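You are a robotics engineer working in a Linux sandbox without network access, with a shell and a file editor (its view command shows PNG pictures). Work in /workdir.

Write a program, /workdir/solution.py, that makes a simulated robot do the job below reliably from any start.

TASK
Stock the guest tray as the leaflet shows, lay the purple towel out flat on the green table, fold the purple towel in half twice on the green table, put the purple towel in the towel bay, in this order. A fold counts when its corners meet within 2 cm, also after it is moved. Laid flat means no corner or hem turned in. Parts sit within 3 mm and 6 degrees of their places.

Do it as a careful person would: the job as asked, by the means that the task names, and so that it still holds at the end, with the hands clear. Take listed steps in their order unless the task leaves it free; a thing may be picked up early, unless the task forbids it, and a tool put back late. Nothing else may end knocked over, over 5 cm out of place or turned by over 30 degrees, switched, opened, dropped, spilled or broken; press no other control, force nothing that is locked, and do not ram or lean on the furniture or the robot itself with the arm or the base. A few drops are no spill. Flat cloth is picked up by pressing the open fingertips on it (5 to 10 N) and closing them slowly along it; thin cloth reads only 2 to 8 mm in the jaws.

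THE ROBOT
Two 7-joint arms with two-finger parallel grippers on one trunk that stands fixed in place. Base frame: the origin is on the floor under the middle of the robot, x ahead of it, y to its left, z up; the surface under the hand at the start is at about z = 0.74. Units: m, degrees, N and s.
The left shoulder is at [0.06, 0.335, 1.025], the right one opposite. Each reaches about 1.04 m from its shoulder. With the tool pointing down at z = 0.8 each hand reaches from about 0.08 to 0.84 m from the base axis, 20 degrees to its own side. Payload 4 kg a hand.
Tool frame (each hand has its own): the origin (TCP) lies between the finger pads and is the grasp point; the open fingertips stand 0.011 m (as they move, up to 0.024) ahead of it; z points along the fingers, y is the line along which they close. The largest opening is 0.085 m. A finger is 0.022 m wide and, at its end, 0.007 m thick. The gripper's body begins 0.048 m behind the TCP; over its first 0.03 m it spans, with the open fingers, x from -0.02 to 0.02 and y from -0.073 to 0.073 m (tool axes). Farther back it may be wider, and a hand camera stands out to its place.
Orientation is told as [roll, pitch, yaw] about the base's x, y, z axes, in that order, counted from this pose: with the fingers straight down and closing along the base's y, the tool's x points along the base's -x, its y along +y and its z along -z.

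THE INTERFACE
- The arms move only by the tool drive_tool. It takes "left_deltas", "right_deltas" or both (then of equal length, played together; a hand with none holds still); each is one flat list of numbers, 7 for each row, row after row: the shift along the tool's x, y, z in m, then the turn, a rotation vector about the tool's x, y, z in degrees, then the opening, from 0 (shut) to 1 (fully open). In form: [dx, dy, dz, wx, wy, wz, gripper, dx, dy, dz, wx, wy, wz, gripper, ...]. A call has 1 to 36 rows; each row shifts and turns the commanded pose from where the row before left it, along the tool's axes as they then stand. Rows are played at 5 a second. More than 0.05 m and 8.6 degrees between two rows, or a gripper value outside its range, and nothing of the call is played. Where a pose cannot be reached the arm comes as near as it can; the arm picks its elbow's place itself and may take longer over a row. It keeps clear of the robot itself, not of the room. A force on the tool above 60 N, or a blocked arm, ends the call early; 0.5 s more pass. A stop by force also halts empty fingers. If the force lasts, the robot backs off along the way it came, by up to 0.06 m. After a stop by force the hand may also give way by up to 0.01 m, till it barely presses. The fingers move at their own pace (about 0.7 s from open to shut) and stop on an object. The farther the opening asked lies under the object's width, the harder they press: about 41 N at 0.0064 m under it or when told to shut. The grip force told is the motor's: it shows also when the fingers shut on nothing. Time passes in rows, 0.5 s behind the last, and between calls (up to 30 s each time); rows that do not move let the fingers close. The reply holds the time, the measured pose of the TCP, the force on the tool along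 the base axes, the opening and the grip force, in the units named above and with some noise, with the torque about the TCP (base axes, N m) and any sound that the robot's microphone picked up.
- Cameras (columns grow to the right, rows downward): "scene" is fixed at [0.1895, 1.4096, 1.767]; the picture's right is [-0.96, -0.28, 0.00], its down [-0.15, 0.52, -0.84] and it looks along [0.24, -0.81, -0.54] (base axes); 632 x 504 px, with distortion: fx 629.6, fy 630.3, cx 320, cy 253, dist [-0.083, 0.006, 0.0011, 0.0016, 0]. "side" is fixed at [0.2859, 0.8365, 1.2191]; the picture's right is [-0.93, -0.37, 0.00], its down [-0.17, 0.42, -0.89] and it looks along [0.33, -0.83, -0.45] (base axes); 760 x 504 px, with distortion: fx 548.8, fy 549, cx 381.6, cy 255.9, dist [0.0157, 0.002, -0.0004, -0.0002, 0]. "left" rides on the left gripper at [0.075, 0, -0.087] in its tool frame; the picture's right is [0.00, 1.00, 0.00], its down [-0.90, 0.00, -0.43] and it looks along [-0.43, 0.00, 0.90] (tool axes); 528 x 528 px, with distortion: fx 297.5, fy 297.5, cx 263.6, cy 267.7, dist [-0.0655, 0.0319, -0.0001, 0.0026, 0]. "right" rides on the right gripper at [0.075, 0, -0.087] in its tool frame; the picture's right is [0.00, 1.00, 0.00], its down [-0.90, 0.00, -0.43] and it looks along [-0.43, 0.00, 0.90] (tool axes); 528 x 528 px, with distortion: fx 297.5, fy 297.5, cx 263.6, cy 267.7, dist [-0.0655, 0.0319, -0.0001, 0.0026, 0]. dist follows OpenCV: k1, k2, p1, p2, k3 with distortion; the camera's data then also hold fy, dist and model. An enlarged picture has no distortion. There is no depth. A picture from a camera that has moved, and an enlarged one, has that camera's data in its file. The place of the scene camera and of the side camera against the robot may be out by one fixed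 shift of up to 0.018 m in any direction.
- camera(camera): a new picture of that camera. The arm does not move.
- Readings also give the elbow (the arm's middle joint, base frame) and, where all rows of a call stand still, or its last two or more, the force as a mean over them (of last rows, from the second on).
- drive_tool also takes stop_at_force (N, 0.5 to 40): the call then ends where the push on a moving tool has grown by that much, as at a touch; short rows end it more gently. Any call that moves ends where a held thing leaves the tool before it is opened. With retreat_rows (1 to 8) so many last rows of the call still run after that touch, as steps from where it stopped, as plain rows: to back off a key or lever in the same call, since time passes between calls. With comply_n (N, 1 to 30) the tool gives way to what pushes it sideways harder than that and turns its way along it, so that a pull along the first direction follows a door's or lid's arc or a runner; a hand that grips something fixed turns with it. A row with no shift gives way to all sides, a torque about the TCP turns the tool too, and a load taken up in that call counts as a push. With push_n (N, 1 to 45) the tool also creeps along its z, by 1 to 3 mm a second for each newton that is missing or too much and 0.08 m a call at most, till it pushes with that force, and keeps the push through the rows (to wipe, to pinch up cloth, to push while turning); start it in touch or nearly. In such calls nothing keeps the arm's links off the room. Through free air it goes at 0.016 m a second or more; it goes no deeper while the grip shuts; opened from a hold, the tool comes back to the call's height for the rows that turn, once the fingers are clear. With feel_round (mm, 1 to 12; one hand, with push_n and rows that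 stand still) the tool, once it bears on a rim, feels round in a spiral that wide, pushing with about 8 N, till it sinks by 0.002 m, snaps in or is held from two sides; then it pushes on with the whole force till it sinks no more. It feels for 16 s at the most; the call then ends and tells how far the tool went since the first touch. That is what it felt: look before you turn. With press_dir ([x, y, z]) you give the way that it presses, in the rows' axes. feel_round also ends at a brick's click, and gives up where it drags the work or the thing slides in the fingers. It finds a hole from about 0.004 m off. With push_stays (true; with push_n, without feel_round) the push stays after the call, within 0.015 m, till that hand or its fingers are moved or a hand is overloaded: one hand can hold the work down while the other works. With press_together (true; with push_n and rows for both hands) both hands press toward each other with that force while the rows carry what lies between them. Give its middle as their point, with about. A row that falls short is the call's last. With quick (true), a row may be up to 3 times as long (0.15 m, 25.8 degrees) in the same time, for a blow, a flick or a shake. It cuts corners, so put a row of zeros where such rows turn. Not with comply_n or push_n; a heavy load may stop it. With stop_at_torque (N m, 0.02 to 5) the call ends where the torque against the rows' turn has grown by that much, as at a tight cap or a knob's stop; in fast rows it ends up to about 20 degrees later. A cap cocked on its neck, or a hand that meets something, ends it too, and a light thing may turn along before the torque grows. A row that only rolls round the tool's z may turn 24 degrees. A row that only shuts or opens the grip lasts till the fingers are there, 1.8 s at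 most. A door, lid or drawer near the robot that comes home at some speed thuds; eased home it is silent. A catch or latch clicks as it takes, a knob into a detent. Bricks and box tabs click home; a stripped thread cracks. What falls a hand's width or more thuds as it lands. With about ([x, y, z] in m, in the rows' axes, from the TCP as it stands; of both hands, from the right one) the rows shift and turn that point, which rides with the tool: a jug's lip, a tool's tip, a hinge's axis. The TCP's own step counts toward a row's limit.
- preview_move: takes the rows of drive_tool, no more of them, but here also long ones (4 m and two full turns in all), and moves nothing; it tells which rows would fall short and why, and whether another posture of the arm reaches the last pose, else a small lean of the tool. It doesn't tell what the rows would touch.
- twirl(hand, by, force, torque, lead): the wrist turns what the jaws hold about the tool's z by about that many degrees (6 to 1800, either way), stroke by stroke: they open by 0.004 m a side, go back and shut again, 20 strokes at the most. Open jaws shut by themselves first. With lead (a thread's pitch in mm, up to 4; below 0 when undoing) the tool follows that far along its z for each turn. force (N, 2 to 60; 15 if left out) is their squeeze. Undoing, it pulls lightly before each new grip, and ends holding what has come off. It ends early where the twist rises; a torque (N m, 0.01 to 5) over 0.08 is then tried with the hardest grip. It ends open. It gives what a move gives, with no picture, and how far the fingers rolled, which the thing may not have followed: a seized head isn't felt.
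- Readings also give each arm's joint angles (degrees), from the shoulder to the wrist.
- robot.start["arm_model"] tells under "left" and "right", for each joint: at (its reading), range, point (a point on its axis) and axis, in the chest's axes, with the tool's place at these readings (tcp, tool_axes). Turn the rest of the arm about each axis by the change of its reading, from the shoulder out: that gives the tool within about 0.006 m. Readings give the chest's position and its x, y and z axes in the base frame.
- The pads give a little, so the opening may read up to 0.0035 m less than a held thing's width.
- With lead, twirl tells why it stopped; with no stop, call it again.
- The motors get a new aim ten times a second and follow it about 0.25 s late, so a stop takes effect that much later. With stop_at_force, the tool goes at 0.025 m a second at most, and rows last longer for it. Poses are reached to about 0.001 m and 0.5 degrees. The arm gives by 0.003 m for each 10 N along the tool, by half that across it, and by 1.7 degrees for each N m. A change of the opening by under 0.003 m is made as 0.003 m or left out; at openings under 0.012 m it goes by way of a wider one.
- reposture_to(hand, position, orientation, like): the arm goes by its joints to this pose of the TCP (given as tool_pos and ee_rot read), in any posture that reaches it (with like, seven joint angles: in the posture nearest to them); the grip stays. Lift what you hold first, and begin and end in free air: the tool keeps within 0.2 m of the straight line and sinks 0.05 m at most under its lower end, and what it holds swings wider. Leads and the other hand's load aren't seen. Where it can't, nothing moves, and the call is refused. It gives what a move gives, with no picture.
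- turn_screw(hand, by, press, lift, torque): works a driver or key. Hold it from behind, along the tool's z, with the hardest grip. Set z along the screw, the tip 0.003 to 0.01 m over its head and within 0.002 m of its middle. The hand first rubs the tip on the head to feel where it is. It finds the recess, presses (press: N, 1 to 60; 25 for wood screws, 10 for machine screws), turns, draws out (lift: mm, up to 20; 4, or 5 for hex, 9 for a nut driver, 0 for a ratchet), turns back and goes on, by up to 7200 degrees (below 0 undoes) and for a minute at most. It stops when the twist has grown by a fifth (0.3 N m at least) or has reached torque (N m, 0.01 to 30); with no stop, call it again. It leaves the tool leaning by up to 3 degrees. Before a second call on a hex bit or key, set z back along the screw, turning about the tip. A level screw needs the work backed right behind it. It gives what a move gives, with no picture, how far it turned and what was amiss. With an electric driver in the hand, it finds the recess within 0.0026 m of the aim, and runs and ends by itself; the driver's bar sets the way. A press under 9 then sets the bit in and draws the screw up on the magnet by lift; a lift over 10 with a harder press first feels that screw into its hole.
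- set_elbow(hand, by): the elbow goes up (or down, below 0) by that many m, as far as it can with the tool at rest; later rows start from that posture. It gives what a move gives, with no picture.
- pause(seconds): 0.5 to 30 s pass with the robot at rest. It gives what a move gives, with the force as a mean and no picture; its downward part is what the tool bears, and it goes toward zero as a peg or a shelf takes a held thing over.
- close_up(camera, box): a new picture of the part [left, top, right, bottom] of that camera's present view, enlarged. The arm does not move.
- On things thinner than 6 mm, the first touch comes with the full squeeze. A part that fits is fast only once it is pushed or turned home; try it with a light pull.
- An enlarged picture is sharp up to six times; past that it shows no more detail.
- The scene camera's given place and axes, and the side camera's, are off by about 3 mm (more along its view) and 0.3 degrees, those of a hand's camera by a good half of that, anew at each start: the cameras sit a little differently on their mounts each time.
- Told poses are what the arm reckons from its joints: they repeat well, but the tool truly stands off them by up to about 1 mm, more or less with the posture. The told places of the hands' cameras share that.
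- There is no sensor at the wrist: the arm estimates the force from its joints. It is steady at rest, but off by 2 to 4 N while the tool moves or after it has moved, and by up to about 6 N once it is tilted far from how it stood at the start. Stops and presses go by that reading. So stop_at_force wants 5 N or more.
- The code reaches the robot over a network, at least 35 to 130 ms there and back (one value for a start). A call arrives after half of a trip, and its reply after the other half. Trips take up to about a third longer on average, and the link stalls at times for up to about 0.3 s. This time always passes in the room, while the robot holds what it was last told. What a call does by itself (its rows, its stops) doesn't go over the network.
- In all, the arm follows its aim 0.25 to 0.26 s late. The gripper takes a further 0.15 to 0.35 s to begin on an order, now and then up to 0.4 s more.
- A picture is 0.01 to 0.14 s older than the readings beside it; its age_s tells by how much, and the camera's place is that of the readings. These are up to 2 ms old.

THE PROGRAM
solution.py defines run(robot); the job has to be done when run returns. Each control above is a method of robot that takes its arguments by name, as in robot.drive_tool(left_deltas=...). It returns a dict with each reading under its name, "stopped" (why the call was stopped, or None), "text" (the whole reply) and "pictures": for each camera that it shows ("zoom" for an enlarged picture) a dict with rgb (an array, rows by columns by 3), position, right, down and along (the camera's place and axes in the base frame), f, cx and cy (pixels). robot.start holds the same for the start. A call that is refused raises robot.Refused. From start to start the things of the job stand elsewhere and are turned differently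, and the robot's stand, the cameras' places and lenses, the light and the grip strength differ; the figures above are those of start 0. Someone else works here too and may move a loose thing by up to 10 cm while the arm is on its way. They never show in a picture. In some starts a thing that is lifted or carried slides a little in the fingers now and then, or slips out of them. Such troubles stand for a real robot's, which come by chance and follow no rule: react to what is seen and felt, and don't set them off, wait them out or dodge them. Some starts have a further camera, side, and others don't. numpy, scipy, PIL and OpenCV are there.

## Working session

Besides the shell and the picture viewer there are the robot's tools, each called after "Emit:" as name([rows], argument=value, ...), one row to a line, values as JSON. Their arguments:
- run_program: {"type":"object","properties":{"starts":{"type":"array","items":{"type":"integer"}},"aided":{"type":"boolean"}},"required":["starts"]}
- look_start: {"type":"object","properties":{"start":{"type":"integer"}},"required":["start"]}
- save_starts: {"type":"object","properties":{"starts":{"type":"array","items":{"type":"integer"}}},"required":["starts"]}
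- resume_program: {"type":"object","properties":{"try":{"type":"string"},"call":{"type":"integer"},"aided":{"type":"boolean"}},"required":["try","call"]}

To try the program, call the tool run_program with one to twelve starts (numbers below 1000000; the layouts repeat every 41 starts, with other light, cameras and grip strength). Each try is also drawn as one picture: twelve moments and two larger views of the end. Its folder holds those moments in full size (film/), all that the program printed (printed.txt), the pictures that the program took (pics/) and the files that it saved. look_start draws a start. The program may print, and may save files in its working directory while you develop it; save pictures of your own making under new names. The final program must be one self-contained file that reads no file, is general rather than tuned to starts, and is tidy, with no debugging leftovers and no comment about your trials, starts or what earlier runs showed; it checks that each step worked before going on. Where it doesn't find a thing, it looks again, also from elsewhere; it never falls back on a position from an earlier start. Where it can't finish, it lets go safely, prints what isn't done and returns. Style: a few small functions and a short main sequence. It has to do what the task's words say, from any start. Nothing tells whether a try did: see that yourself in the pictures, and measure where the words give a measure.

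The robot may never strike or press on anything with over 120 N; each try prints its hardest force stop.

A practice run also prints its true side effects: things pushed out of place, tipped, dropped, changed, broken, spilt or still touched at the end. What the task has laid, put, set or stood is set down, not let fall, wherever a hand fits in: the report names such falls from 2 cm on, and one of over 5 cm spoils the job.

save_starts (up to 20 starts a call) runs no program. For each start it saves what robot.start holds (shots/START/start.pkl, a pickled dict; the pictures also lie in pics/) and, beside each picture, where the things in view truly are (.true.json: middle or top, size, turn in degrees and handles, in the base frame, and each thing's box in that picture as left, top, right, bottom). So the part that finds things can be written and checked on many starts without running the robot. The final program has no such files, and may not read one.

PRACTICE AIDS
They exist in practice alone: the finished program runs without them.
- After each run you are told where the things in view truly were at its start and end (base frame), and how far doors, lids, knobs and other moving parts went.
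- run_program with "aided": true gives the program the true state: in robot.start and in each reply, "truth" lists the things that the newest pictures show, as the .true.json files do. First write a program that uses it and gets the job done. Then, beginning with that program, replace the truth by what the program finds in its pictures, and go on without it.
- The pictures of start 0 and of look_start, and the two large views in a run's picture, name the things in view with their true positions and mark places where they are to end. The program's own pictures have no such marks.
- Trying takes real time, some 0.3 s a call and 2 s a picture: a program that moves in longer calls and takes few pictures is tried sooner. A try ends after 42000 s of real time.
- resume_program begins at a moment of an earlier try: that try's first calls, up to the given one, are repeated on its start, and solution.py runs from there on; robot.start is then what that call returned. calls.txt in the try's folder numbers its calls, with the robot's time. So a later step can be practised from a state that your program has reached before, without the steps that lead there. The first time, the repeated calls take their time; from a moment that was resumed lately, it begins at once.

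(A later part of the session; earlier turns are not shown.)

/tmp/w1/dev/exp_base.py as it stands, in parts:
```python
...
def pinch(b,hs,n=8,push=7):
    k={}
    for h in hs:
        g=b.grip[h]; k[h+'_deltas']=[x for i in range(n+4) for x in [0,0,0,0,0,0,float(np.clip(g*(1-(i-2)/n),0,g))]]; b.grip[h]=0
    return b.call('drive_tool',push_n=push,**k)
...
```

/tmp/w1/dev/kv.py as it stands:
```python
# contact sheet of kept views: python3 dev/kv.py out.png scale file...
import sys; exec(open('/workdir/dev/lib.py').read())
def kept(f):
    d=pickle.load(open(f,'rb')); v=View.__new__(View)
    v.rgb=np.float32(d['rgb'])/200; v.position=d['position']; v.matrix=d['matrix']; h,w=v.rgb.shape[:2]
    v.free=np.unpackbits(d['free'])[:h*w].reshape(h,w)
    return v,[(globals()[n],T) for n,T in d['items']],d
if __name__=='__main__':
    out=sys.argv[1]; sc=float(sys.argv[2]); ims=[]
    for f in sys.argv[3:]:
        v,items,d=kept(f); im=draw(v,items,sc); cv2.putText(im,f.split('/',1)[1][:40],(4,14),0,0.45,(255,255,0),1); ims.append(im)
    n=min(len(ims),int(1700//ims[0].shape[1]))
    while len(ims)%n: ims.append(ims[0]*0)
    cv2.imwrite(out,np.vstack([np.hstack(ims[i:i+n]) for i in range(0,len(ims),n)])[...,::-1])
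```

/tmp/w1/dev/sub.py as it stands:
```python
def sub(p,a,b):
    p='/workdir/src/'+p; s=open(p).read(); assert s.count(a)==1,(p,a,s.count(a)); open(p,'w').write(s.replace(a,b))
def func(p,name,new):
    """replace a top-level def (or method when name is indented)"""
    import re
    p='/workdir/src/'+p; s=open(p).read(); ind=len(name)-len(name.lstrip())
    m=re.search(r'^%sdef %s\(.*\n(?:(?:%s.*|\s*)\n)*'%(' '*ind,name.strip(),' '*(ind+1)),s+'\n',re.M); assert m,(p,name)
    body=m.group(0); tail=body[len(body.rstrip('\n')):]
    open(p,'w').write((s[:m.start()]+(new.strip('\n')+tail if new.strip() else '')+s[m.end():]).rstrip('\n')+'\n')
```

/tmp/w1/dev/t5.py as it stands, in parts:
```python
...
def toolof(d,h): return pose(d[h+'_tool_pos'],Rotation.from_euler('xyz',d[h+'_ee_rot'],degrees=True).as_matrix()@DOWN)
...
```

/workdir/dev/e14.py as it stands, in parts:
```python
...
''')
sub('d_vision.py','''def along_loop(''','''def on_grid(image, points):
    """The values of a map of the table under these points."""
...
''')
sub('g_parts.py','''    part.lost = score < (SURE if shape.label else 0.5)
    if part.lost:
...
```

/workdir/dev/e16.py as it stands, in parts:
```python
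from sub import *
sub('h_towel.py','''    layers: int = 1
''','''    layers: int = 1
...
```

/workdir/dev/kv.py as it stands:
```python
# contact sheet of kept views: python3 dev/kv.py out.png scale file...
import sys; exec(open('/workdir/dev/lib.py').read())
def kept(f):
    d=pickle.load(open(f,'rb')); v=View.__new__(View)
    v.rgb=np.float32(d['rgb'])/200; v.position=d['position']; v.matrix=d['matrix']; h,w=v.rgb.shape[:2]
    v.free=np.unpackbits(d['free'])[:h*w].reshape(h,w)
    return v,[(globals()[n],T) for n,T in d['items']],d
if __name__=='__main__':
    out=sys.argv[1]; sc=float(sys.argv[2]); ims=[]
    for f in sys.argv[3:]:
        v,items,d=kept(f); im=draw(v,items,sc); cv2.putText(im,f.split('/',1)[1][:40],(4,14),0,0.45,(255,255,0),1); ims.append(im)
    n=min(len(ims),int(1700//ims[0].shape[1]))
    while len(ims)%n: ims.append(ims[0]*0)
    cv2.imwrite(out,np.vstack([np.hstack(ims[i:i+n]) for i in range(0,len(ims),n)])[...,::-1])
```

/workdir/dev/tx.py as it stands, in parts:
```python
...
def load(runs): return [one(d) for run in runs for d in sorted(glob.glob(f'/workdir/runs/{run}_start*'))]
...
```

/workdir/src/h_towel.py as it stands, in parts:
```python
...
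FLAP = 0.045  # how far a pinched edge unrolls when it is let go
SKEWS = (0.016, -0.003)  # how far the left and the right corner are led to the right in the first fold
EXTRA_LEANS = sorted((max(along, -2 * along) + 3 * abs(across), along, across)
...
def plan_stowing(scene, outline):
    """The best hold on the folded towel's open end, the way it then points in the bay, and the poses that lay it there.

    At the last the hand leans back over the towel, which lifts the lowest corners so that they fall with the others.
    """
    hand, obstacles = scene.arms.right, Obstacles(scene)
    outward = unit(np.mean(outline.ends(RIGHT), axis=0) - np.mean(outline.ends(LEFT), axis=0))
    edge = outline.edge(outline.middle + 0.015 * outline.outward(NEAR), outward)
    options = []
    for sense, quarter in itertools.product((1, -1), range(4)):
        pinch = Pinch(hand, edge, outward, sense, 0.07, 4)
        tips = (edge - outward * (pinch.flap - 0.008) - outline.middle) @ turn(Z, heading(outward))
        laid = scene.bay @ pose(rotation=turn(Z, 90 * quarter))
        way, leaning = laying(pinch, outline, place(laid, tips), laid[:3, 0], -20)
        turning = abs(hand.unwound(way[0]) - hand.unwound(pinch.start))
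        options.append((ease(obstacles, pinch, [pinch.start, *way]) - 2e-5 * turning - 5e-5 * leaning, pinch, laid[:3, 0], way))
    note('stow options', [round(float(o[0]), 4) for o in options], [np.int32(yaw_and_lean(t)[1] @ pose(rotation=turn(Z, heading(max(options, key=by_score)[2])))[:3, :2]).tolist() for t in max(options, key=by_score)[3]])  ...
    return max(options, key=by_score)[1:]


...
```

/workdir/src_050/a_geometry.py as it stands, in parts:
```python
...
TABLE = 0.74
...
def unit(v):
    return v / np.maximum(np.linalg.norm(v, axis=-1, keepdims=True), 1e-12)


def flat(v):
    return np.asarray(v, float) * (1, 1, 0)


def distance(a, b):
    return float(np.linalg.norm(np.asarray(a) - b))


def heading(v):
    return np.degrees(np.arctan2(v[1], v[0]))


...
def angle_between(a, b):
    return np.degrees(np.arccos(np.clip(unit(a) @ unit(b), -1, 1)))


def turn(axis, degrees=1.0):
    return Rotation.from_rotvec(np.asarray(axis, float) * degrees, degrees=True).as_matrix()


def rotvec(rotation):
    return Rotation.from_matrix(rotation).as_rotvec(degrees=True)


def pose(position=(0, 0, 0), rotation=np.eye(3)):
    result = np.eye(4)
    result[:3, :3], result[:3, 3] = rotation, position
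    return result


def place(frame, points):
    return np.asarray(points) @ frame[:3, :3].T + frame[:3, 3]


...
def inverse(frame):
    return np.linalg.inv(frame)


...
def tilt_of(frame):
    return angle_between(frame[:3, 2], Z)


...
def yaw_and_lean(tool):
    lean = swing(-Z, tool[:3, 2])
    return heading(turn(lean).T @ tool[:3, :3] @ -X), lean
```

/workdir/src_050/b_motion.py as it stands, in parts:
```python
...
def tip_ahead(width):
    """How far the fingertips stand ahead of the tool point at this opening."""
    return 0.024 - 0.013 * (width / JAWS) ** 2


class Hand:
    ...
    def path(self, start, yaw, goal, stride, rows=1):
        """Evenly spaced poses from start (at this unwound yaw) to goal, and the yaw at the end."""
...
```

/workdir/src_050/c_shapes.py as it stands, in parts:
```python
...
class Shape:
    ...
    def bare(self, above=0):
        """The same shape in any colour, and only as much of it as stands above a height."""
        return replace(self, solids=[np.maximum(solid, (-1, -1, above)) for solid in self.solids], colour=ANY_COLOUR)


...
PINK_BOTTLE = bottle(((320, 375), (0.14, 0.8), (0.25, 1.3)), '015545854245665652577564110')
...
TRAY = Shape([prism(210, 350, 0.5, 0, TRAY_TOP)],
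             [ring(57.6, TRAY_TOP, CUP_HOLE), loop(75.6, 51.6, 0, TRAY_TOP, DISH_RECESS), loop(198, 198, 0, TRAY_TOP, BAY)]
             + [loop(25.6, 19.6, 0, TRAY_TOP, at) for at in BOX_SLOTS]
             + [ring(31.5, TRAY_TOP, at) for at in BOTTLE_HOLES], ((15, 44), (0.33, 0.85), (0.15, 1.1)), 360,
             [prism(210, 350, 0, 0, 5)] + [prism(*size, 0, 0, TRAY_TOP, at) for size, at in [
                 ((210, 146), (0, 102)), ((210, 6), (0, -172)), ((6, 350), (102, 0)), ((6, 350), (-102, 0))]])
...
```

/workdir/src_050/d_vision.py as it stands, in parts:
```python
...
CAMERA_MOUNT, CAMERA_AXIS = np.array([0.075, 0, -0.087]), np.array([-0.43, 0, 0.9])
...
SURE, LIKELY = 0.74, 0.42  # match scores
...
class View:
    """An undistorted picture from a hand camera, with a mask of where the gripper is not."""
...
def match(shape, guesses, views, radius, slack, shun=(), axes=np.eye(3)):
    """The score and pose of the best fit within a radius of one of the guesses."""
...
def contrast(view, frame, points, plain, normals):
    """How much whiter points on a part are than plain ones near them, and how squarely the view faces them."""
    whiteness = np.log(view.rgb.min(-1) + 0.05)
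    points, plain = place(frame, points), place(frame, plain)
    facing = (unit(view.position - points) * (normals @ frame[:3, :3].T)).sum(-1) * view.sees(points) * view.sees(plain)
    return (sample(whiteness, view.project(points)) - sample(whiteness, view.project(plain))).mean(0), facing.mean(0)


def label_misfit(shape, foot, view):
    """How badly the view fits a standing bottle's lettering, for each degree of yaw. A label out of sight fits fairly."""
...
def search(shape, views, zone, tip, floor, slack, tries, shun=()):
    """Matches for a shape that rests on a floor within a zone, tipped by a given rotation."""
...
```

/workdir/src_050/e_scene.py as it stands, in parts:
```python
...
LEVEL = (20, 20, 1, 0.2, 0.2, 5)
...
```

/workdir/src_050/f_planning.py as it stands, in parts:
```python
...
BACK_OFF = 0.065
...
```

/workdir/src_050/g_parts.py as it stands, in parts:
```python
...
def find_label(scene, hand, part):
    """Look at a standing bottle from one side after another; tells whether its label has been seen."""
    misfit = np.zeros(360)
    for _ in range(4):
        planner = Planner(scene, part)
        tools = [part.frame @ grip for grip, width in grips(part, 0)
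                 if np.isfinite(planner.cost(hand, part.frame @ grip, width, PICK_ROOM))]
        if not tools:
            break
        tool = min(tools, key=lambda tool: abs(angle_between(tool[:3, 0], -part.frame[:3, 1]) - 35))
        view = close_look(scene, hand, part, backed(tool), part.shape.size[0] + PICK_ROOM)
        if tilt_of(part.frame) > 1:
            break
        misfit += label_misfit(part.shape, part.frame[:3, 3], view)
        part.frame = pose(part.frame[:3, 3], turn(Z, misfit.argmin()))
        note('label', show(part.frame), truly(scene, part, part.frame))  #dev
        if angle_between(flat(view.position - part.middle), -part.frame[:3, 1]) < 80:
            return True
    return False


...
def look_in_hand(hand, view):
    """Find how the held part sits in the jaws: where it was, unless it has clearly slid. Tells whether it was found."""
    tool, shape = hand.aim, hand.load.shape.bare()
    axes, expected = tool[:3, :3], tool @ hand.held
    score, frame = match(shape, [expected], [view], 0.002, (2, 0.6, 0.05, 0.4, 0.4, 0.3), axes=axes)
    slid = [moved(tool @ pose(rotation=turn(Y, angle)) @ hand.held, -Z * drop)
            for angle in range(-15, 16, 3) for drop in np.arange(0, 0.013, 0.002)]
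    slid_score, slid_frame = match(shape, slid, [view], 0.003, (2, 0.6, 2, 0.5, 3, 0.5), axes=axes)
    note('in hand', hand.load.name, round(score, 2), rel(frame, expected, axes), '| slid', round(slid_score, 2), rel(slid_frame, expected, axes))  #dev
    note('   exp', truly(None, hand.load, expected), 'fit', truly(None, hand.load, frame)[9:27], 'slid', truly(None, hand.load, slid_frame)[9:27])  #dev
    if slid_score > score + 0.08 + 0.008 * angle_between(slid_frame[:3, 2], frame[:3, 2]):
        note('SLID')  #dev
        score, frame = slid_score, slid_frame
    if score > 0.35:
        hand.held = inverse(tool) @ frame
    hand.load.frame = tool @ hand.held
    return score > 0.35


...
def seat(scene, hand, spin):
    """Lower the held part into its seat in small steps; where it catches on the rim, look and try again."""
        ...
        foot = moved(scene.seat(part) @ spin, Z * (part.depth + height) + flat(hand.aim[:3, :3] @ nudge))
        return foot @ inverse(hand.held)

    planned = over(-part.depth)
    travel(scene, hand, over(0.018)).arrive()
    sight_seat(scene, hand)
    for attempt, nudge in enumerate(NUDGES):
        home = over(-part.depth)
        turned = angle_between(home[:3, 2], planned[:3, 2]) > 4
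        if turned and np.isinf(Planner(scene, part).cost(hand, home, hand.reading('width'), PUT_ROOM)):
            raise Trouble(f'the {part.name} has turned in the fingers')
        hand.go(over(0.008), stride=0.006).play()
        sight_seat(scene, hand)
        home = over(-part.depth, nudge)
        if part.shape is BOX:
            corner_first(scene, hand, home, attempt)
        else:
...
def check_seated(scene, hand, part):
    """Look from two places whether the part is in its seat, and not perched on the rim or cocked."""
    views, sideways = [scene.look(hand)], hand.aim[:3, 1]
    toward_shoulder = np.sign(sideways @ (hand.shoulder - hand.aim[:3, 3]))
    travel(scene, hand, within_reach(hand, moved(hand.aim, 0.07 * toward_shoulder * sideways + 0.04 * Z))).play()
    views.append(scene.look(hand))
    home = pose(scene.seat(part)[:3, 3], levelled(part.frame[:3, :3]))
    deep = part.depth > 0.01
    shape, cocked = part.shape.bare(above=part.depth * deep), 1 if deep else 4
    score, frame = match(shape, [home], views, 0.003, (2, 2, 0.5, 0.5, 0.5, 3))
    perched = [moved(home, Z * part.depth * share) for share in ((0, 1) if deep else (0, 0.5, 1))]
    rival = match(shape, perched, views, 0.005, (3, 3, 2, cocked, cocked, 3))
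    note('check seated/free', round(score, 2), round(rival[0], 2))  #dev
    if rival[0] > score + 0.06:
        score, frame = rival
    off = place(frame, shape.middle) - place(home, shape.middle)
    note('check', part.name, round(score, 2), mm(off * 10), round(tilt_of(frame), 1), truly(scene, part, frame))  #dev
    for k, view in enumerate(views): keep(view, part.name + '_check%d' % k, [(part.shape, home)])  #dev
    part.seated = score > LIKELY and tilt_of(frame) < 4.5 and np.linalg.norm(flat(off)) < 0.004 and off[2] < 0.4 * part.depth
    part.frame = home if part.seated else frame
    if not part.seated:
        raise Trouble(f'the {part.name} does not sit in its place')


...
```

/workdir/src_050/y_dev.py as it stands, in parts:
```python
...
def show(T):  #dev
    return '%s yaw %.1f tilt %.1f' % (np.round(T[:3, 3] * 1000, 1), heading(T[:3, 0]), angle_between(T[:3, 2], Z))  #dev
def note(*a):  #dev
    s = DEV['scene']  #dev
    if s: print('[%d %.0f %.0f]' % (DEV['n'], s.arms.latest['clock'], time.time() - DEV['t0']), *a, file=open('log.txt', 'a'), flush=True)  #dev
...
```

View /workdir/view/a.png

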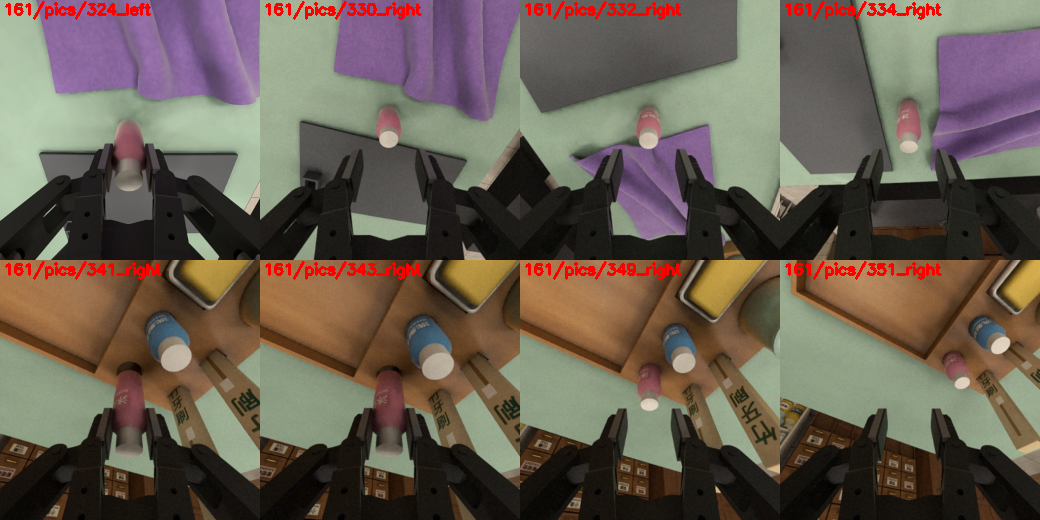

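```bash
cd /workdir; cat runs/044_start161/pics/334_right.json; sed -n 286,302p runs/044_start161/calls.txt; cat > dev/t72.py <<'E'
import sys; sys.path.insert(0,'/workdir/dev')
from kv import *
d='runs/044_start161'
def cam(p): return pose(p['position'],np.array([p['right'],p['down'],p['along']]).T)
s0=load(0); rel=inverse(cam(s0['pictures']['right']))@toolof(s0,'right')
def rv(f,w):
    p=json.load(open(f'{d}/pics/{f}.json')); p['rgb']=cv2.imread(f'{d}/pics/{f}.png')[...,::-1].copy(); T=cam(p)@rel
    return View(p,T,w,CAMERA_MOUNT),T
sh=PINK_BOTTLE.bare()
for f,w,held in (('330_right',.046,0),('332_right',.046,0),('334_right',.046,0),('341_right',.03,1),('343_right',.03,1),('349_right',.039,2),('351_right',.039,2)):
    v,T=rv(f,w)
    if held==1: g=pose(place(T,Z*tip_ahead(.03))-0.05*Z); sl=(5,5,3,1,1,1)
    elif held==2: g=pose(flat(last[:3,3])+Z*.745); sl=(5,5,.1,.1,.1,1)
    else:
        t=place(T,Z*(BACK_OFF+tip_ahead(.03))); g=pose(flat(t)+Z*TABLE); sl=(5,5,.1,.1,.1,1)
    s,F=match(sh,[g],[v],0.015,sl); last=F
    m=label_misfit(PINK_BOTTLE,F[:3,3],v); y=m.argmin(); ty=yaw_and_lean(T)
    print(f,round(s,2),show(F),'label',y,'tool',np.round(ty[0],1),np.round(ty[1],1),'rel',round((y-ty[0]+180)%360-180,1),'off',round((heading(v.position-F[:3,3])-(y-90)+180)%360-180))
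    if held: print('   tray',[ (round(a,2),show(b)) for a,b in [match(TRAY,[pose(F[:3,3]*(1,1,0)+Z*TABLE,turn(Z,yy))@pose((-.076,-.066,0)) for yy in range(y-20,y+20,4)],[v],0.02,LEVEL)]])
E
python3 dev/t72.py
```

```text
{"position": [0.6011, 0.113, 0.9412], "right": [-0.0745, -0.9972, 0.0034], "down": [-0.7555, 0.0586, 0.6526], "along": [-0.651, 0.046, -0.7577], "f": 297.5, "cx": 263.6, "cy": 267.7, "fy": 297.5, "dist": [-0.0655, 0.0319, -0.0001, 0.0026, 0], "model": "radial", "age_s": 0.037}286 547.5 s drive_tool
287 553.7 s drive_tool
288 553.8 s camera
289 558.8 s drive_tool
290 558.8 s camera
291 562.2 s drive_tool
292 562.2 s camera
293 563.3 s drive_tool
294 566.0 s drive_tool
295 567.6 s drive_tool
296 575.6 s drive_tool
297 576.4 s drive_tool
298 576.4 s camera
299 577.7 s drive_tool
300 577.8 s camera
301 578.8 s drive_tool
302 579.5 s drive_tool
330_right 0.85 [484.12 125.2  740.01] yaw 0.01 tilt 0.01 label 195 tool 105.1 [-0.1  0.2  0. ] rel 89.9 off 179
332_right 0.87 [480.8  119.81 740.01] yaw 0.02 tilt 0.01 label 146 tool -104.9 [ 0.1 -0.3  0. ] rel -109.1 off 18
334_right 0.83 [479.21 123.93 740.01] yaw -0.01 tilt 0.01 label 147 tool 175.7 [ 0.9 15.2 -0. ] rel -28.7 off -62
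341_right 0.81 [ 548.34 -473.58  782.83] yaw 0.00 tilt 0.76 label 280 tool -54.9 [-12.1  -8.6   0. ] rel -25.1 off -65
   tray [(np.float64(0.46), '[ 477.4  -396.55  739.9 ] yaw -87.60 tilt 0.02')]
343_right 0.8 [ 547.55 -472.3   777.09] yaw 0.00 tilt 0.11 label 282 tool -55.0 [-12.6  -9.2   0. ] rel -23.0 off -67
   tray [(np.float64(0.29), '[ 474.88 -398.08  739.93] yaw -82.58 tilt 0.02')]
349_right 0.7 [ 549.04 -474.51  745.01] yaw 0.01 tilt 0.00 label 283 tool -54.9 [-12.8  -8.9   0. ] rel -22.1 off -68
   tray [(np.float64(0.63), '[ 475.38 -402.68  742.06] yaw -84.92 tilt 0.04')]
351_right 0.66 [ 549.96 -472.49  745.  ] yaw -0.02 tilt 0.01 label 283 tool -55.0 [-12.7  -8.9   0. ] rel -22.0 off -38
   tray [(np.float64(0.65), '[ 475.69 -402.34  741.37] yaw -84.91 tilt 0.03')]
```

```bash
cd /workdir; cat > dev/t73.py <<'E'
import sys; sys.path.insert(0,'/workdir/dev')
from kv import *
def misfit(shape, frame, view):
    angles = np.arange(360)
    normals = np.array([turn(Z, angle) @ -Y for angle in angles])
    band = 0.015 * normals + Z * np.arange(0.042, 0.0505, 0.001)[:, None, None]
    ink, facing = contrast(view, frame, band, band * (1, 1, 0.5) + 0.032 * Z, normals)
    lettering = np.interp(angles - angles[:, None], range(-65, 66, 5), np.array(list(shape.label), int) / 30, period=360)
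    return (lettering - np.clip(ink, 0, 0.4)) ** 2 @ np.maximum(unit(facing) - 0.02, 0) ** 2 + 2e-5 * lettering @ unit(facing), ink, facing, lettering
D=[]
for f in sorted(glob.glob('runs/0[34]*/v*_bodywash_[sc][eh]*.pkl')+glob.glob('runs/0[34]*/v*_shampoo_[sc][eh]*.pkl')):
    if int(f.split('/')[1][:3])<35: continue
    v,items,d=kept(f); shape,F=items[0]
    ts=[t for t in d.get('truth') or [] if t['name']==('body wash bottle' if 'bodywash' in f else 'shampoo bottle')]
    if not ts or ts[0]['tilt']>3 or tilt_of(F)>3 or distance(ts[0]['centre'],place(F,shape.middle))>0.005: continue
    t=ts[0]; off=(heading(v.position-F[:3,3])-(t['yaw']-90)+180)%360-180
    if 'check' in f: F=match(shape.bare(above=0.021),[F],[v],0.003,(2,2,.5,.5,.5,3))[1]
    G=F@pose(rotation=turn(Z,t['yaw']-heading(F[:3,0])))
    m,ink,facing,let=misfit(shape,G,v)
    W=np.arange(-12,13); e=W[m[W].argmin()]
    w=np.maximum(unit(facing)-0.02,0)**2; w/=w.sum()+1e-9
    i=np.clip(ink,0,.4); ic=i-i@w; lc=let-(let@w)[:,None]; cor=(lc*w)@ic/np.sqrt((lc**2@w)*(ic**2@w)+1e-12)
    e2=W[cor[W].argmax()]
    D.append((f,shape is PINK_BOTTLE,off,e,e2,cor[e2],'seat' if 'seat' in f else 'check'))
for pink in (0,1):
  for kind in ('seat','check'):
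    print('pink' if pink else 'blue',kind)
    S=sorted([x for x in D if x[1]==pink and x[6]==kind],key=lambda x:abs(x[2]))
    print(' '.join('%d:%d/%d(%.1f)'%x[2:6] for x in S))
E
python3 dev/t73.py
```

```text
blue seat
0:0/0(0.9) 0:0/0(0.9) 0:0/0(0.8) 0:0/0(0.8) 0:0/0(0.8) 0:-1/-1(0.9) 0:0/0(0.8) 0:0/0(0.9) 0:0/0(0.9) 0:0/0(0.9) 0:0/0(0.8) 0:0/0(0.9) 0:0/0(0.9) 0:0/0(0.9) 0:1/1(0.9) 0:1/1(0.8) 0:0/0(0.9) 0:0/0(0.9) 0:0/0(0.9) 0:0/0(0.9) 0:0/0(0.9) 0:0/0(0.8) 0:0/0(0.8) 0:0/0(0.9) 0:0/0(0.8) 0:1/1(0.9) 0:-1/-1(0.9) 0:0/0(0.9) 0:0/0(0.9) 0:0/0(0.9) 0:0/0(0.9) 0:0/0(0.9) 0:0/0(0.9) -1:0/0(0.9) -1:0/0(0.9) 1:0/0(0.8) 1:-1/-1(0.8) -1:0/0(0.9) -1:-1/-1(0.9) -1:0/0(0.8) -1:0/0(0.9) -1:0/0(0.9) -1:0/0(0.9) -1:-1/-1(0.8) -1:0/0(0.9) -2:-1/-1(0.8) -2:0/0(0.9) -2:-1/-1(0.9) -2:0/0(0.8) 2:0/0(0.9) -2:0/0(0.9) 2:0/0(0.7) 12:1/0(0.5) 13:0/0(0.7) 14:1/0(0.5) 14:0/0(0.7) -14:-12/0(0.4) -15:-12/-1(0.3) -16:-12/0(0.7) -16:-2/0(0.8) 25:1/-1(0.8) 25:2/0(0.8) -133:12/-12(0.2) -133:12/-12(0.1) -133:12/-12(0.1) -134:12/-12(0.0) -135:12/-12(0.1) -135:12/-12(0.0) -154:12/-12(0.0) -154:12/-12(0.0)
blue check
0:0/0(0.9) 0:1/1(0.6) 0:1/1(0.9) 0:0/0(0.9) 0:1/1(0.9) 0:0/0(0.9) 0:0/0(0.9) 0:-2/-2(0.8) 0:-1/-1(0.8) 0:1/1(0.9) 0:0/0(0.8) 0:0/0(0.9) 1:0/0(0.9) -1:0/0(0.9) 1:-2/-2(0.8) 1:0/0(0.9) -1:0/0(0.7) -1:-1/-1(0.9) -1:0/0(0.7) -1:-1/-1(0.9) -1:-1/-1(0.9) -1:-1/-1(0.9) -2:1/1(0.8) 2:0/0(0.9) -2:-1/-1(0.6) -3:0/0(0.8) 11:0/0(0.7) 13:-1/-1(0.8) -15:-2/-1(0.9) -16:1/1(0.9) 25:2/1(1.0) 26:0/0(0.9) -28:0/0(0.9) -31:-1/0(1.0) 41:0/-1(1.0) -41:0/0(1.0) -41:-2/-1(1.0) 41:0/-1(1.0) -41:-1/0(1.0) -41:0/0(1.0) 41:0/-1(1.0) -41:1/1(1.0) -41:-1/0(1.0) -42:-1/0(1.0) -42:0/0(1.0) 42:1/0(1.0) -42:0/0(1.0) -42:-1/0(1.0) 42:1/0(1.0) -42:0/1(1.0) 43:-1/-1(1.0) -43:0/1(1.0) -43:-1/0(1.0) 43:0/-1(1.0) -43:1/1(1.0)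 -44:-1/0(1.0) -44:-1/0(1.0) -44:0/0(0.9) -44:1/1(1.0) -45:0/1(1.0) -46:-1/-1(1.0) 57:2/1(1.0) -85:6/3(1.0) -91:2/1(1.0) -92:1/1(1.0) -93:1/1(1.0) -134:12/-7(0.0) -134:12/-12(0.4) -134:12/-12(0.2) -153:12/-12(0.0)
pink seat
0:0/0(0.8) 0:0/0(0.8) 0:0/0(0.8) 0:0/0(0.8) -1:0/0(0.7) 1:1/1(0.6) -1:0/0(0.8) 1:0/0(0.8) 1:1/1(0.7) 7:1/1(0.6) 9:1/1(0.7) 11:1/1(0.6) 11:1/1(0.7) 13:3/2(0.4) 24:1/0(0.4) 24:1/0(0.4) 29:2/0(0.2) 29:1/0(0.3) 33:1/0(0.4) -42:0/0(0.9) -43:0/0(0.9) -43:0/0(0.9) -44:-1/0(0.9) -44:0/0(0.9) -45:0/0(0.6) -45:0/0(0.9) -45:-1/0(0.9) -45:0/0(0.9) -45:0/0(0.9) -45:1/1(0.8) -45:0/1(0.9) -45:0/1(0.9) -45:0/0(0.9) -45:0/0(0.8) -45:-1/0(0.6) -46:0/0(0.9) -46:-1/-1(0.8) -46:-1/0(0.9) -46:-1/-1(0.9) -47:0/0(0.8) -47:-1/0(0.9) -47:0/0(0.8) -47:0/1(0.9) -47:0/0(0.9) -47:-1/0(0.9) -51:-1/0(0.8) -52:-1/-1(0.8) -56:0/0(0.6) -56:-1/0(0.8) 58:0/0(0.8) -59:-1/0(0.8) -60:0/1(0.8) 60:1/0(0.7) 60:1/0(0.8) 60:1/1(0.7) -60:-1/0(0.8) -60:-1/-1(0.8) 61:1/0(0.8) 61:1/0(0.9) -61:-1/0(0.7) -61:0/1(0.6) 62:2/1(0.8) -63:0/1(0.8) 63:2/-2(0.8) 63:1/-1(0.8) 63:1/0(0.8) -75:1/3(0.7) -76:0/3(0.7) -77:0/3(0.7) -78:-1/1(0.7) 94:-12/-12(0.0) 102:-12/-12(0.0) 106:-12/-12(0.0) 106:-12/-12(0.0) 122:-12/12(0.1) 124:-12/12(0.1) -129:-12/-12(0.3) -129:-12/-12(0.3) 131:-12/12(0.3) 132:-12/12(0.3) 133:-12/-12(0.0) 134:-12/-12(0.0) 135:-12/-12(0.0) 135:-12/-12(0.0)
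pink check
0:0/0(0.8) 0:1/1(0.7) 0:0/0(0.9) 0:0/0(0.8) -1:0/0(0.9) -1:1/1(0.8) 1:0/0(0.7) 1:0/0(0.9) -2:1/1(0.9) -5:0/0(0.9) -5:1/1(0.9) -7:1/1(0.8) 8:0/0(0.9) 11:0/0(0.9) 16:0/1(0.9) 17:0/0(0.7) 18:0/1(0.7) 18:0/0(0.8) -21:1/0(0.8) 21:0/1(0.9) 24:0/0(0.7) -26:0/-1(0.9) -29:1/0(0.8) 29:0/0(0.8) -30:1/0(0.9) -30:0/-1(0.9) -31:1/0(0.9) -41:1/1(1.0) -42:2/0(0.9) -42:2/2(0.9) -43:0/0(1.0) -43:1/1(1.0) -43:2/1(0.9) -44:2/1(0.9) 45:1/1(1.0) -45:0/0(0.9) -46:1/1(0.9) -46:2/2(0.9) -46:2/1(0.9) -47:0/0(0.9) -47:0/-1(0.9) 51:0/0(1.0) -51:1/0(0.9) -57:-1/-1(1.0) 59:-1/0(0.8) 59:-1/0(0.9) -60:1/0(1.0) 60:-2/-1(0.9) -61:1/0(0.9) 62:-1/-1(0.9) 63:0/0(0.9) -75:2/1(0.9) -75:1/-1(0.8) -84:2/1(1.0) -88:12/3(1.0) -88:12/1(1.0) -88:12/3(0.8) 92:-12/-4(1.0) -105:12/-12(0.0) 123:-12/-12(0.0) -130:12/-3(0.0) 131:-12/-12(0.0) 133:-12/-12(0.0) 134:-12/-12(0.0) -169:11/-12(0.0) -171:9/-12(0.0) 174:-5/-12(0.0) 176:-3/-12(0.0)
```

```bash
cd /workdir; cat > dev/t74.py <<'E'
import re,glob,sys,collections
R=collections.defaultdict(list)
for f in sorted(glob.glob('/workdir/runs/0[345]*/log.txt')):
    r=int(f.split('/')[3][:3])
    if r<37: continue
    tray=None
    for l in open(f).read().split('\n'):
        m=re.search(r'\] tray [\d.]+ \[.*?\] yaw (-?[\d.]+)',l)
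        if m: tray=float(m[1])
        m=re.search(r'\] check (soap dish|soap|toothbrush box) .*TRUE.*yaw (-?[\d.]+) tilt (\S+)',l)
        if m: R[m[1]].append(round((float(m[2])-tray+90)%180-90))
for k,v in R.items(): print(k,v)
E
python3 dev/t74.py; grep -h "Trouble" runs/04[0-4]_*/printed.txt | sort | uniq -c | sort -rn
```

```text
toothbrush box [1, -1, 0, 0, 0, 0, 0, 0, 0, 0, 0, -1, 0, 0, 0, 0, 0, 0, 0, 0, -1, 0, 0, 0, 0, 0, 0, -1, 0, 0, 0, 0, 0, 0, 0, 0, 0, -1, 0, 0, 0, 0, 0, 0, 0, 0, 0, 0]
soap dish [0, 1, 0, 0, 0, 0, 0, -1, 0, -1, -1, 0, -1, 0, 0, 0, 0, -1, 0, 0, 0, 0, 0]
soap [0, 0, 0, 0, 0, 0, 0, 0, 0, 0, 0, 0, 0, 0, 0, 0, 0, 0, 0, 0, -1, 0, 0]
     46 Trouble: injected slip
     24 Trouble: the lid is no longer where it was
     22 Trouble: neither hand can get at the lid
      4 Trouble: the soap dish lies the other way round
      4 Trouble: the cup is no longer where it was
      2 Trouble: the shampoo lies the other way round
      2 Trouble: the cup is not to be seen
      2 Trouble: stopped in row 9 (left hand): the held thing left the tool; the commanded pose is now the measured one
      1 Trouble: the tray is no longer where it was
      1 Trouble: the towel is not folded in half
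      1 Trouble: the towel does not lie flat
      1 Trouble: the toothbrush box does not sit in its place
      1 Trouble: the soap is no longer where it was
      1 Trouble: the shampoo could not be stood up
      1 Trouble: the lid lies the other way round
      1 Trouble: the left hand fell short
      1 Trouble: the fingers missed the soap
      1 Trouble: the fingers missed the lid
      1 Trouble: stopped in row 8 (left hand): the held thing left the tool; the commanded pose is now the measured one
      1 Trouble: stopped in row 7 (left hand): the held thing left the tool; the commanded pose is now the measured one
      1 Trouble: stopped in row 6 (right hand): the held thing left the tool; the commanded pose is now the measured one
      1 Trouble: stopped in row 6 (left hand): the held thing left the tool; the commanded pose is now the measured one
      1 Trouble: stopped in row 5 (left hand): the held thing left the tool; the commanded pose is now the measured one
      1 Trouble: stopped in row 18 (right hand): the held thing left the tool; the commanded pose is now the measured one
      1 Trouble: stopped in row 15 (right hand): the held thing left the tool; the commanded pose is now the measured one
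      1 Trouble: stopped in row 11 (right hand): the held thing left the tool; the commanded pose is now the measured one
      1 Trouble: stopped in row 11 (left hand): the held thing left the tool; the commanded pose is now the measured one
      1 Trouble: stopped in row 10 (right hand): the held thing left the tool; the commanded pose is now the measured one
      1 Trouble: neither hand can get at the toothbrush box
      1 Trouble: neither hand can get at the cup
```

```bash
cd /workdir/dev; cat > e20.py <<'E'
from sub import *
func('d_vision.py','label_misfit','''
def label_fit(shape, frame, view):
    """A bottle's lettering against the view, for each degree of spin from this pose: the misfit and the correlation.

    A label out of sight has a middling misfit.
    """
    angles = np.arange(360)
    normals = np.array([turn(Z, angle) @ -Y for angle in angles])
    band = 0.015 * normals + Z * np.arange(0.042, 0.0505, 0.001)[:, None, None]
    ink, facing = contrast(view, frame, band, band * (1, 1, 0.5) + 0.032 * Z, normals)
    ink, weights = np.clip(ink, 0, 0.4), np.maximum(unit(facing) - 0.02, 0) ** 2
    lettering = np.interp(angles - angles[:, None], range(-65, 66, 5), np.array(list(shape.label), int) / 30, period=360)
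    printed, seen = (unit((each - (each @ weights)[..., None] / (weights.sum() + 1e-9)) * weights ** 0.5) for each in (lettering, ink))
    return (lettering - ink) ** 2 @ weights + 2e-5 * lettering @ unit(facing), printed @ seen


def label_spin(shape, frame, views):
    """By how many degrees a bottle has spun from this pose, if its lettering is to be seen about there; else 0."""
    spins = np.arange(-12, 13)
    correlation = np.max([label_fit(shape, frame, view)[1][spins] for view in views], axis=0) if shape.label else 0 * spins
    if shape.label: note('label spin', spins[correlation.argmax()], round(correlation.max(), 2))  #dev
    return spins[correlation.argmax()] if correlation.max() > 0.5 else 0
''')
sub('g_parts.py',"misfit += label_misfit(part.shape, part.frame[:3, 3], view)","misfit += label_fit(part.shape, pose(part.frame[:3, 3]), view)[0]")
sub('g_parts.py',"""        hand.held = inverse(tool) @ frame
""","""        hand.held = inverse(tool) @ frame @ pose(rotation=turn(Z, label_spin(shape, frame, [view])))
""")
sub('g_parts.py',"turned = angle_between(home[:3, 2], planned[:3, 2]) > 4","turned = np.linalg.norm(rotvec((inverse(planned) @ home)[:3, :3])) > 4")
sub('g_parts.py',"""    part.seated = score > LIKELY and tilt_of(frame) < 4.5 and np.linalg.norm(flat(off)) < 0.004 and off[2] < 0.4 * part.depth
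""","""    spin = label_spin(shape, pose(frame[:3, 3], scene.seat(part)[:3, :3]), views)
    part.seated = (score > LIKELY and max(tilt_of(frame), abs(spin)) < 4.5
                   and np.linalg.norm(flat(off)) < 0.004 and off[2] < 0.4 * part.depth)
""")
sub('h_towel.py',"SKEWS = (0.016, -0.003)","SKEWS = (0.016, 0.001)")
sub('h_towel.py',"(pinch.flap - 0.008)","(pinch.flap - 0.003)")
E
python3 e20.py; cd ..; cat > dev/t75.py <<'E'
import sys; sys.path.insert(0,'/workdir/dev')
from kv import *
rng=np.random.default_rng(0); out=[]
for f in sorted(glob.glob('runs/0[34]*/v*_bodywash_check0.pkl')+glob.glob('runs/0[34]*/v*_shampoo_check0.pkl')):
    if int(f.split('/')[1][:3])<35: continue
    v,items,d=kept(f); v2=kept(f.replace('check0','check1'))[0]; shape,F=items[0]
    ts=[t for t in d.get('truth') or [] if t['name']==('body wash bottle' if 'bodywash' in f else 'shampoo bottle')]
    if not ts or ts[0]['tilt']>3: continue
    t=ts[0]; F=match(shape.bare(above=0.021),[F],[v,v2],0.003,(2,2,.5,.5,.5,3))[1]; k=int(rng.integers(-8,9))
    s=label_spin(shape.bare(),pose(F[:3,3],turn(Z,t['yaw']-k)),[v,v2]); out.append((s-k) if s else '-%d'%k)
print(*out)
E
python3 dev/t75.py
```

```text
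-1 0 -1 0 --3 -3 -1 -3 0 -5 0 -7 5 1 0 -1 1 1 1 1 2 -5 0 1 1 -1 1 -2 0 0 0 2 2 0 1 -2 -1 1 -0 -2 0 -1 1 -1 0 1 1 1 --4 -1 -1 -2 --1 3 -1 1 1 0 0 2 3 0 2 1 0 -1 -1 1 2
```

```bash
cd /workdir; cat > dev/t75.py <<'E'
import sys; sys.path.insert(0,'/workdir/dev')
from kv import *
rng=np.random.default_rng(0); out=[]
W=np.arange(-12,13)
for f in sorted(glob.glob('runs/0[34]*/v*_bodywash_check0.pkl')+glob.glob('runs/0[34]*/v*_shampoo_check0.pkl')):
    if int(f.split('/')[1][:3])<35: continue
    v,items,d=kept(f); v2=kept(f.replace('check0','check1'))[0]; shape,F=items[0]
    ts=[t for t in d.get('truth') or [] if t['name']==('body wash bottle' if 'bodywash' in f else 'shampoo bottle')]
    if not ts or ts[0]['tilt']>3: continue
    t=ts[0]; F=match(shape.bare(above=0.021),[F],[v,v2],0.003,(2,2,.5,.5,.5,3))[1]
    G=pose(F[:3,3],turn(Z,t['yaw'])); C=np.array([label_fit(shape,G,x)[1][W] for x in (v,v2)])
    off=np.array([angle_between(flat(x.position-G[:3,3]),-G[:3,1]) for x in (v,v2)])
    w=np.maximum(np.cos(np.radians(off))+0.2,0); m=(w@C)/max(w.sum(),1e-9)
    out.append((round(off.min()),round(off.max()),W[C.max(0).argmax()],round(C.max(),2),W[m.argmax()],round(m.max(),2)))
for o in sorted(out): print('%d,%d: %d(%.2f) %d(%.2f) |'%o,end=' ')
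E
python3 dev/t75.py
```

```text
0,41: 1(0.95) 0(0.85) | 0,42: 1(0.98) 0(0.90) | 0,42: 2(0.90) 1(0.87) | 0,43: 0(0.97) 0(0.70) | 0,43: 1(0.97) 0(0.75) | 0,43: 2(0.92) 1(0.77) | 0,44: -1(0.95) 0(0.91) | 1,29: 0(0.79) 0(0.76) | 1,29: 1(0.82) 1(0.79) | 1,41: 0(0.98) 0(0.92) | 1,42: -3(0.96) -3(0.69) | 1,42: -2(0.85) -1(0.71) | 1,42: -2(0.90) 2(0.42) | 1,42: -1(0.95) -2(0.88) | 1,42: -1(0.98) 0(0.94) | 1,43: -1(0.85) 0(0.82) | 1,43: -1(0.96) 0(0.94) | 1,43: 0(0.95) 0(0.55) | 1,43: 0(0.97) 1(0.56) | 1,43: 1(0.98) 1(0.86) | 1,44: 0(0.95) 1(0.55) | 1,44: 1(0.93) 1(0.89) | 1,44: 1(0.96) 1(0.89) | 1,44: 1(0.98) 1(0.95) | 1,45: 1(0.98) 0(0.92) | 2,42: -1(0.98) -1(0.95) | 2,43: -1(0.98) 0(0.80) | 2,43: 1(0.98) 0(0.94) | 2,44: -2(0.97) -1(0.87) | 2,44: -1(0.80) -1(0.79) | 2,45: 0(0.98) -1(0.78) | 2,45: 1(0.97) 0(0.83) | 3,45: -3(0.95) -2(0.60) | 3,45: 1(0.93) 1(0.93) | 3,45: 1(0.98) 0(0.89) | 5,47: 0(0.95) 0(0.91) | 5,48: 2(0.93) 1(0.90) | 7,24: 1(0.79) 1(0.77) | 9,51: 0(0.96) 0(0.92) | 11,31: 0(0.90) 0(0.87) | 12,32: 0(0.97) 1(0.59) | 13,29: 0(0.93) -3(0.85) | 15,46: -2(0.99) -1(0.93) | 17,27: 1(0.80) 1(0.76) | 17,59: 0(0.88) 0(0.86) | 17,60: -1(0.89) -1(0.77) | 18,62: -1(0.92) 0(0.86) | 19,60: 1(0.85) 1(0.77) | 22,51: 0(0.87) 2(0.78) | 22,64: 1(0.88) 0(0.87) | 26,57: -1(0.95) -1(0.88) | 26,57: 2(0.98) 1(0.97) | 30,60: 0(0.95) 0(0.89) | 31,61: -1(0.92) -1(0.90) | 44,85: 1(0.99) -1(0.97) | 46,76: 0(0.96) -1(0.93) | 46,88: 2(0.96) 2(0.93) | 46,88: 3(0.84) 1(0.81) | 48,89: 0(0.98) -1(0.89) | 76,106: -1(0.88) -1(0.88) | 85,152: 5(0.96) 5(0.96) | 92,135: 2(0.99) 2(0.99) | 93,134: 1(0.99) 1(0.99) | 93,134: 3(0.99) 3(0.99) | 93,135: 12(0.64) 12(0.64) | 125,169: -12(0.00) -12(0.00) | 130,172: -12(0.00) -12(0.00) | 132,174: -12(0.00) -12(0.00) | 134,176: -12(0.00) -12(0.00) | 
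```

```bash
cd /workdir/dev; cat > e21.py <<'E'
from sub import *
func('d_vision.py','label_spin','''
def label_spin(shape, frame, views):
    """By how many degrees a bottle has spun from this pose; None if its lettering is not to be seen about there."""
    spins = np.arange(-12, 13)
    correlations = np.array([label_fit(shape, frame, view)[1][spins] for view in views])
    note('label spin', spins[correlations.sum(0).argmax()], np.round(correlations.max(1), 2))  #dev
    return spins[correlations.sum(0).argmax()] if correlations.max() > 0.5 else None


def label_aspect(frame, view):
    """How many degrees round the bottle it is from its label to the camera."""
    return angle_between(flat(view.position - frame[:3, 3]), -frame[:3, 1])


def label_belies(shape, frame, views):
    """Whether the views show that a bottle is turned otherwise than in this pose."""
    spin = label_spin(shape, frame, views)
    return min(label_aspect(frame, view) for view in views) < 55 if spin is None else abs(spin) > 4
''')
sub('g_parts.py',"""        hand.held = inverse(tool) @ frame @ pose(rotation=turn(Z, label_spin(shape, frame, [view])))
""","""        spin = shape.label and label_spin(shape, frame, [view]) or 0
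        hand.held = inverse(tool) @ frame @ pose(rotation=turn(Z, spin))
""")
sub('g_parts.py',"""    spin = label_spin(shape, pose(frame[:3, 3], scene.seat(part)[:3, :3]), views)
    part.seated = (score > LIKELY and max(tilt_of(frame), abs(spin)) < 4.5
                   and np.linalg.norm(flat(off)) < 0.004 and off[2] < 0.4 * part.depth)
""","""    part.seated = (score > LIKELY and tilt_of(frame) < 4.5 and np.linalg.norm(flat(off)) < 0.004 and off[2] < 0.4 * part.depth
                   and not (shape.label and label_belies(shape, pose(frame[:3, 3], scene.seat(part)[:3, :3]), views)))
""")
sub('g_parts.py',"if angle_between(flat(view.position - part.middle), -part.frame[:3, 1]) < 80:","if label_aspect(part.frame, view) < 80:")
E
python3 e21.py; python3 -c "from mkvar import *; mk(dict(TOWEL, only=None, attempts=12), {}, {})"
```

```text
2076 solution.py
```

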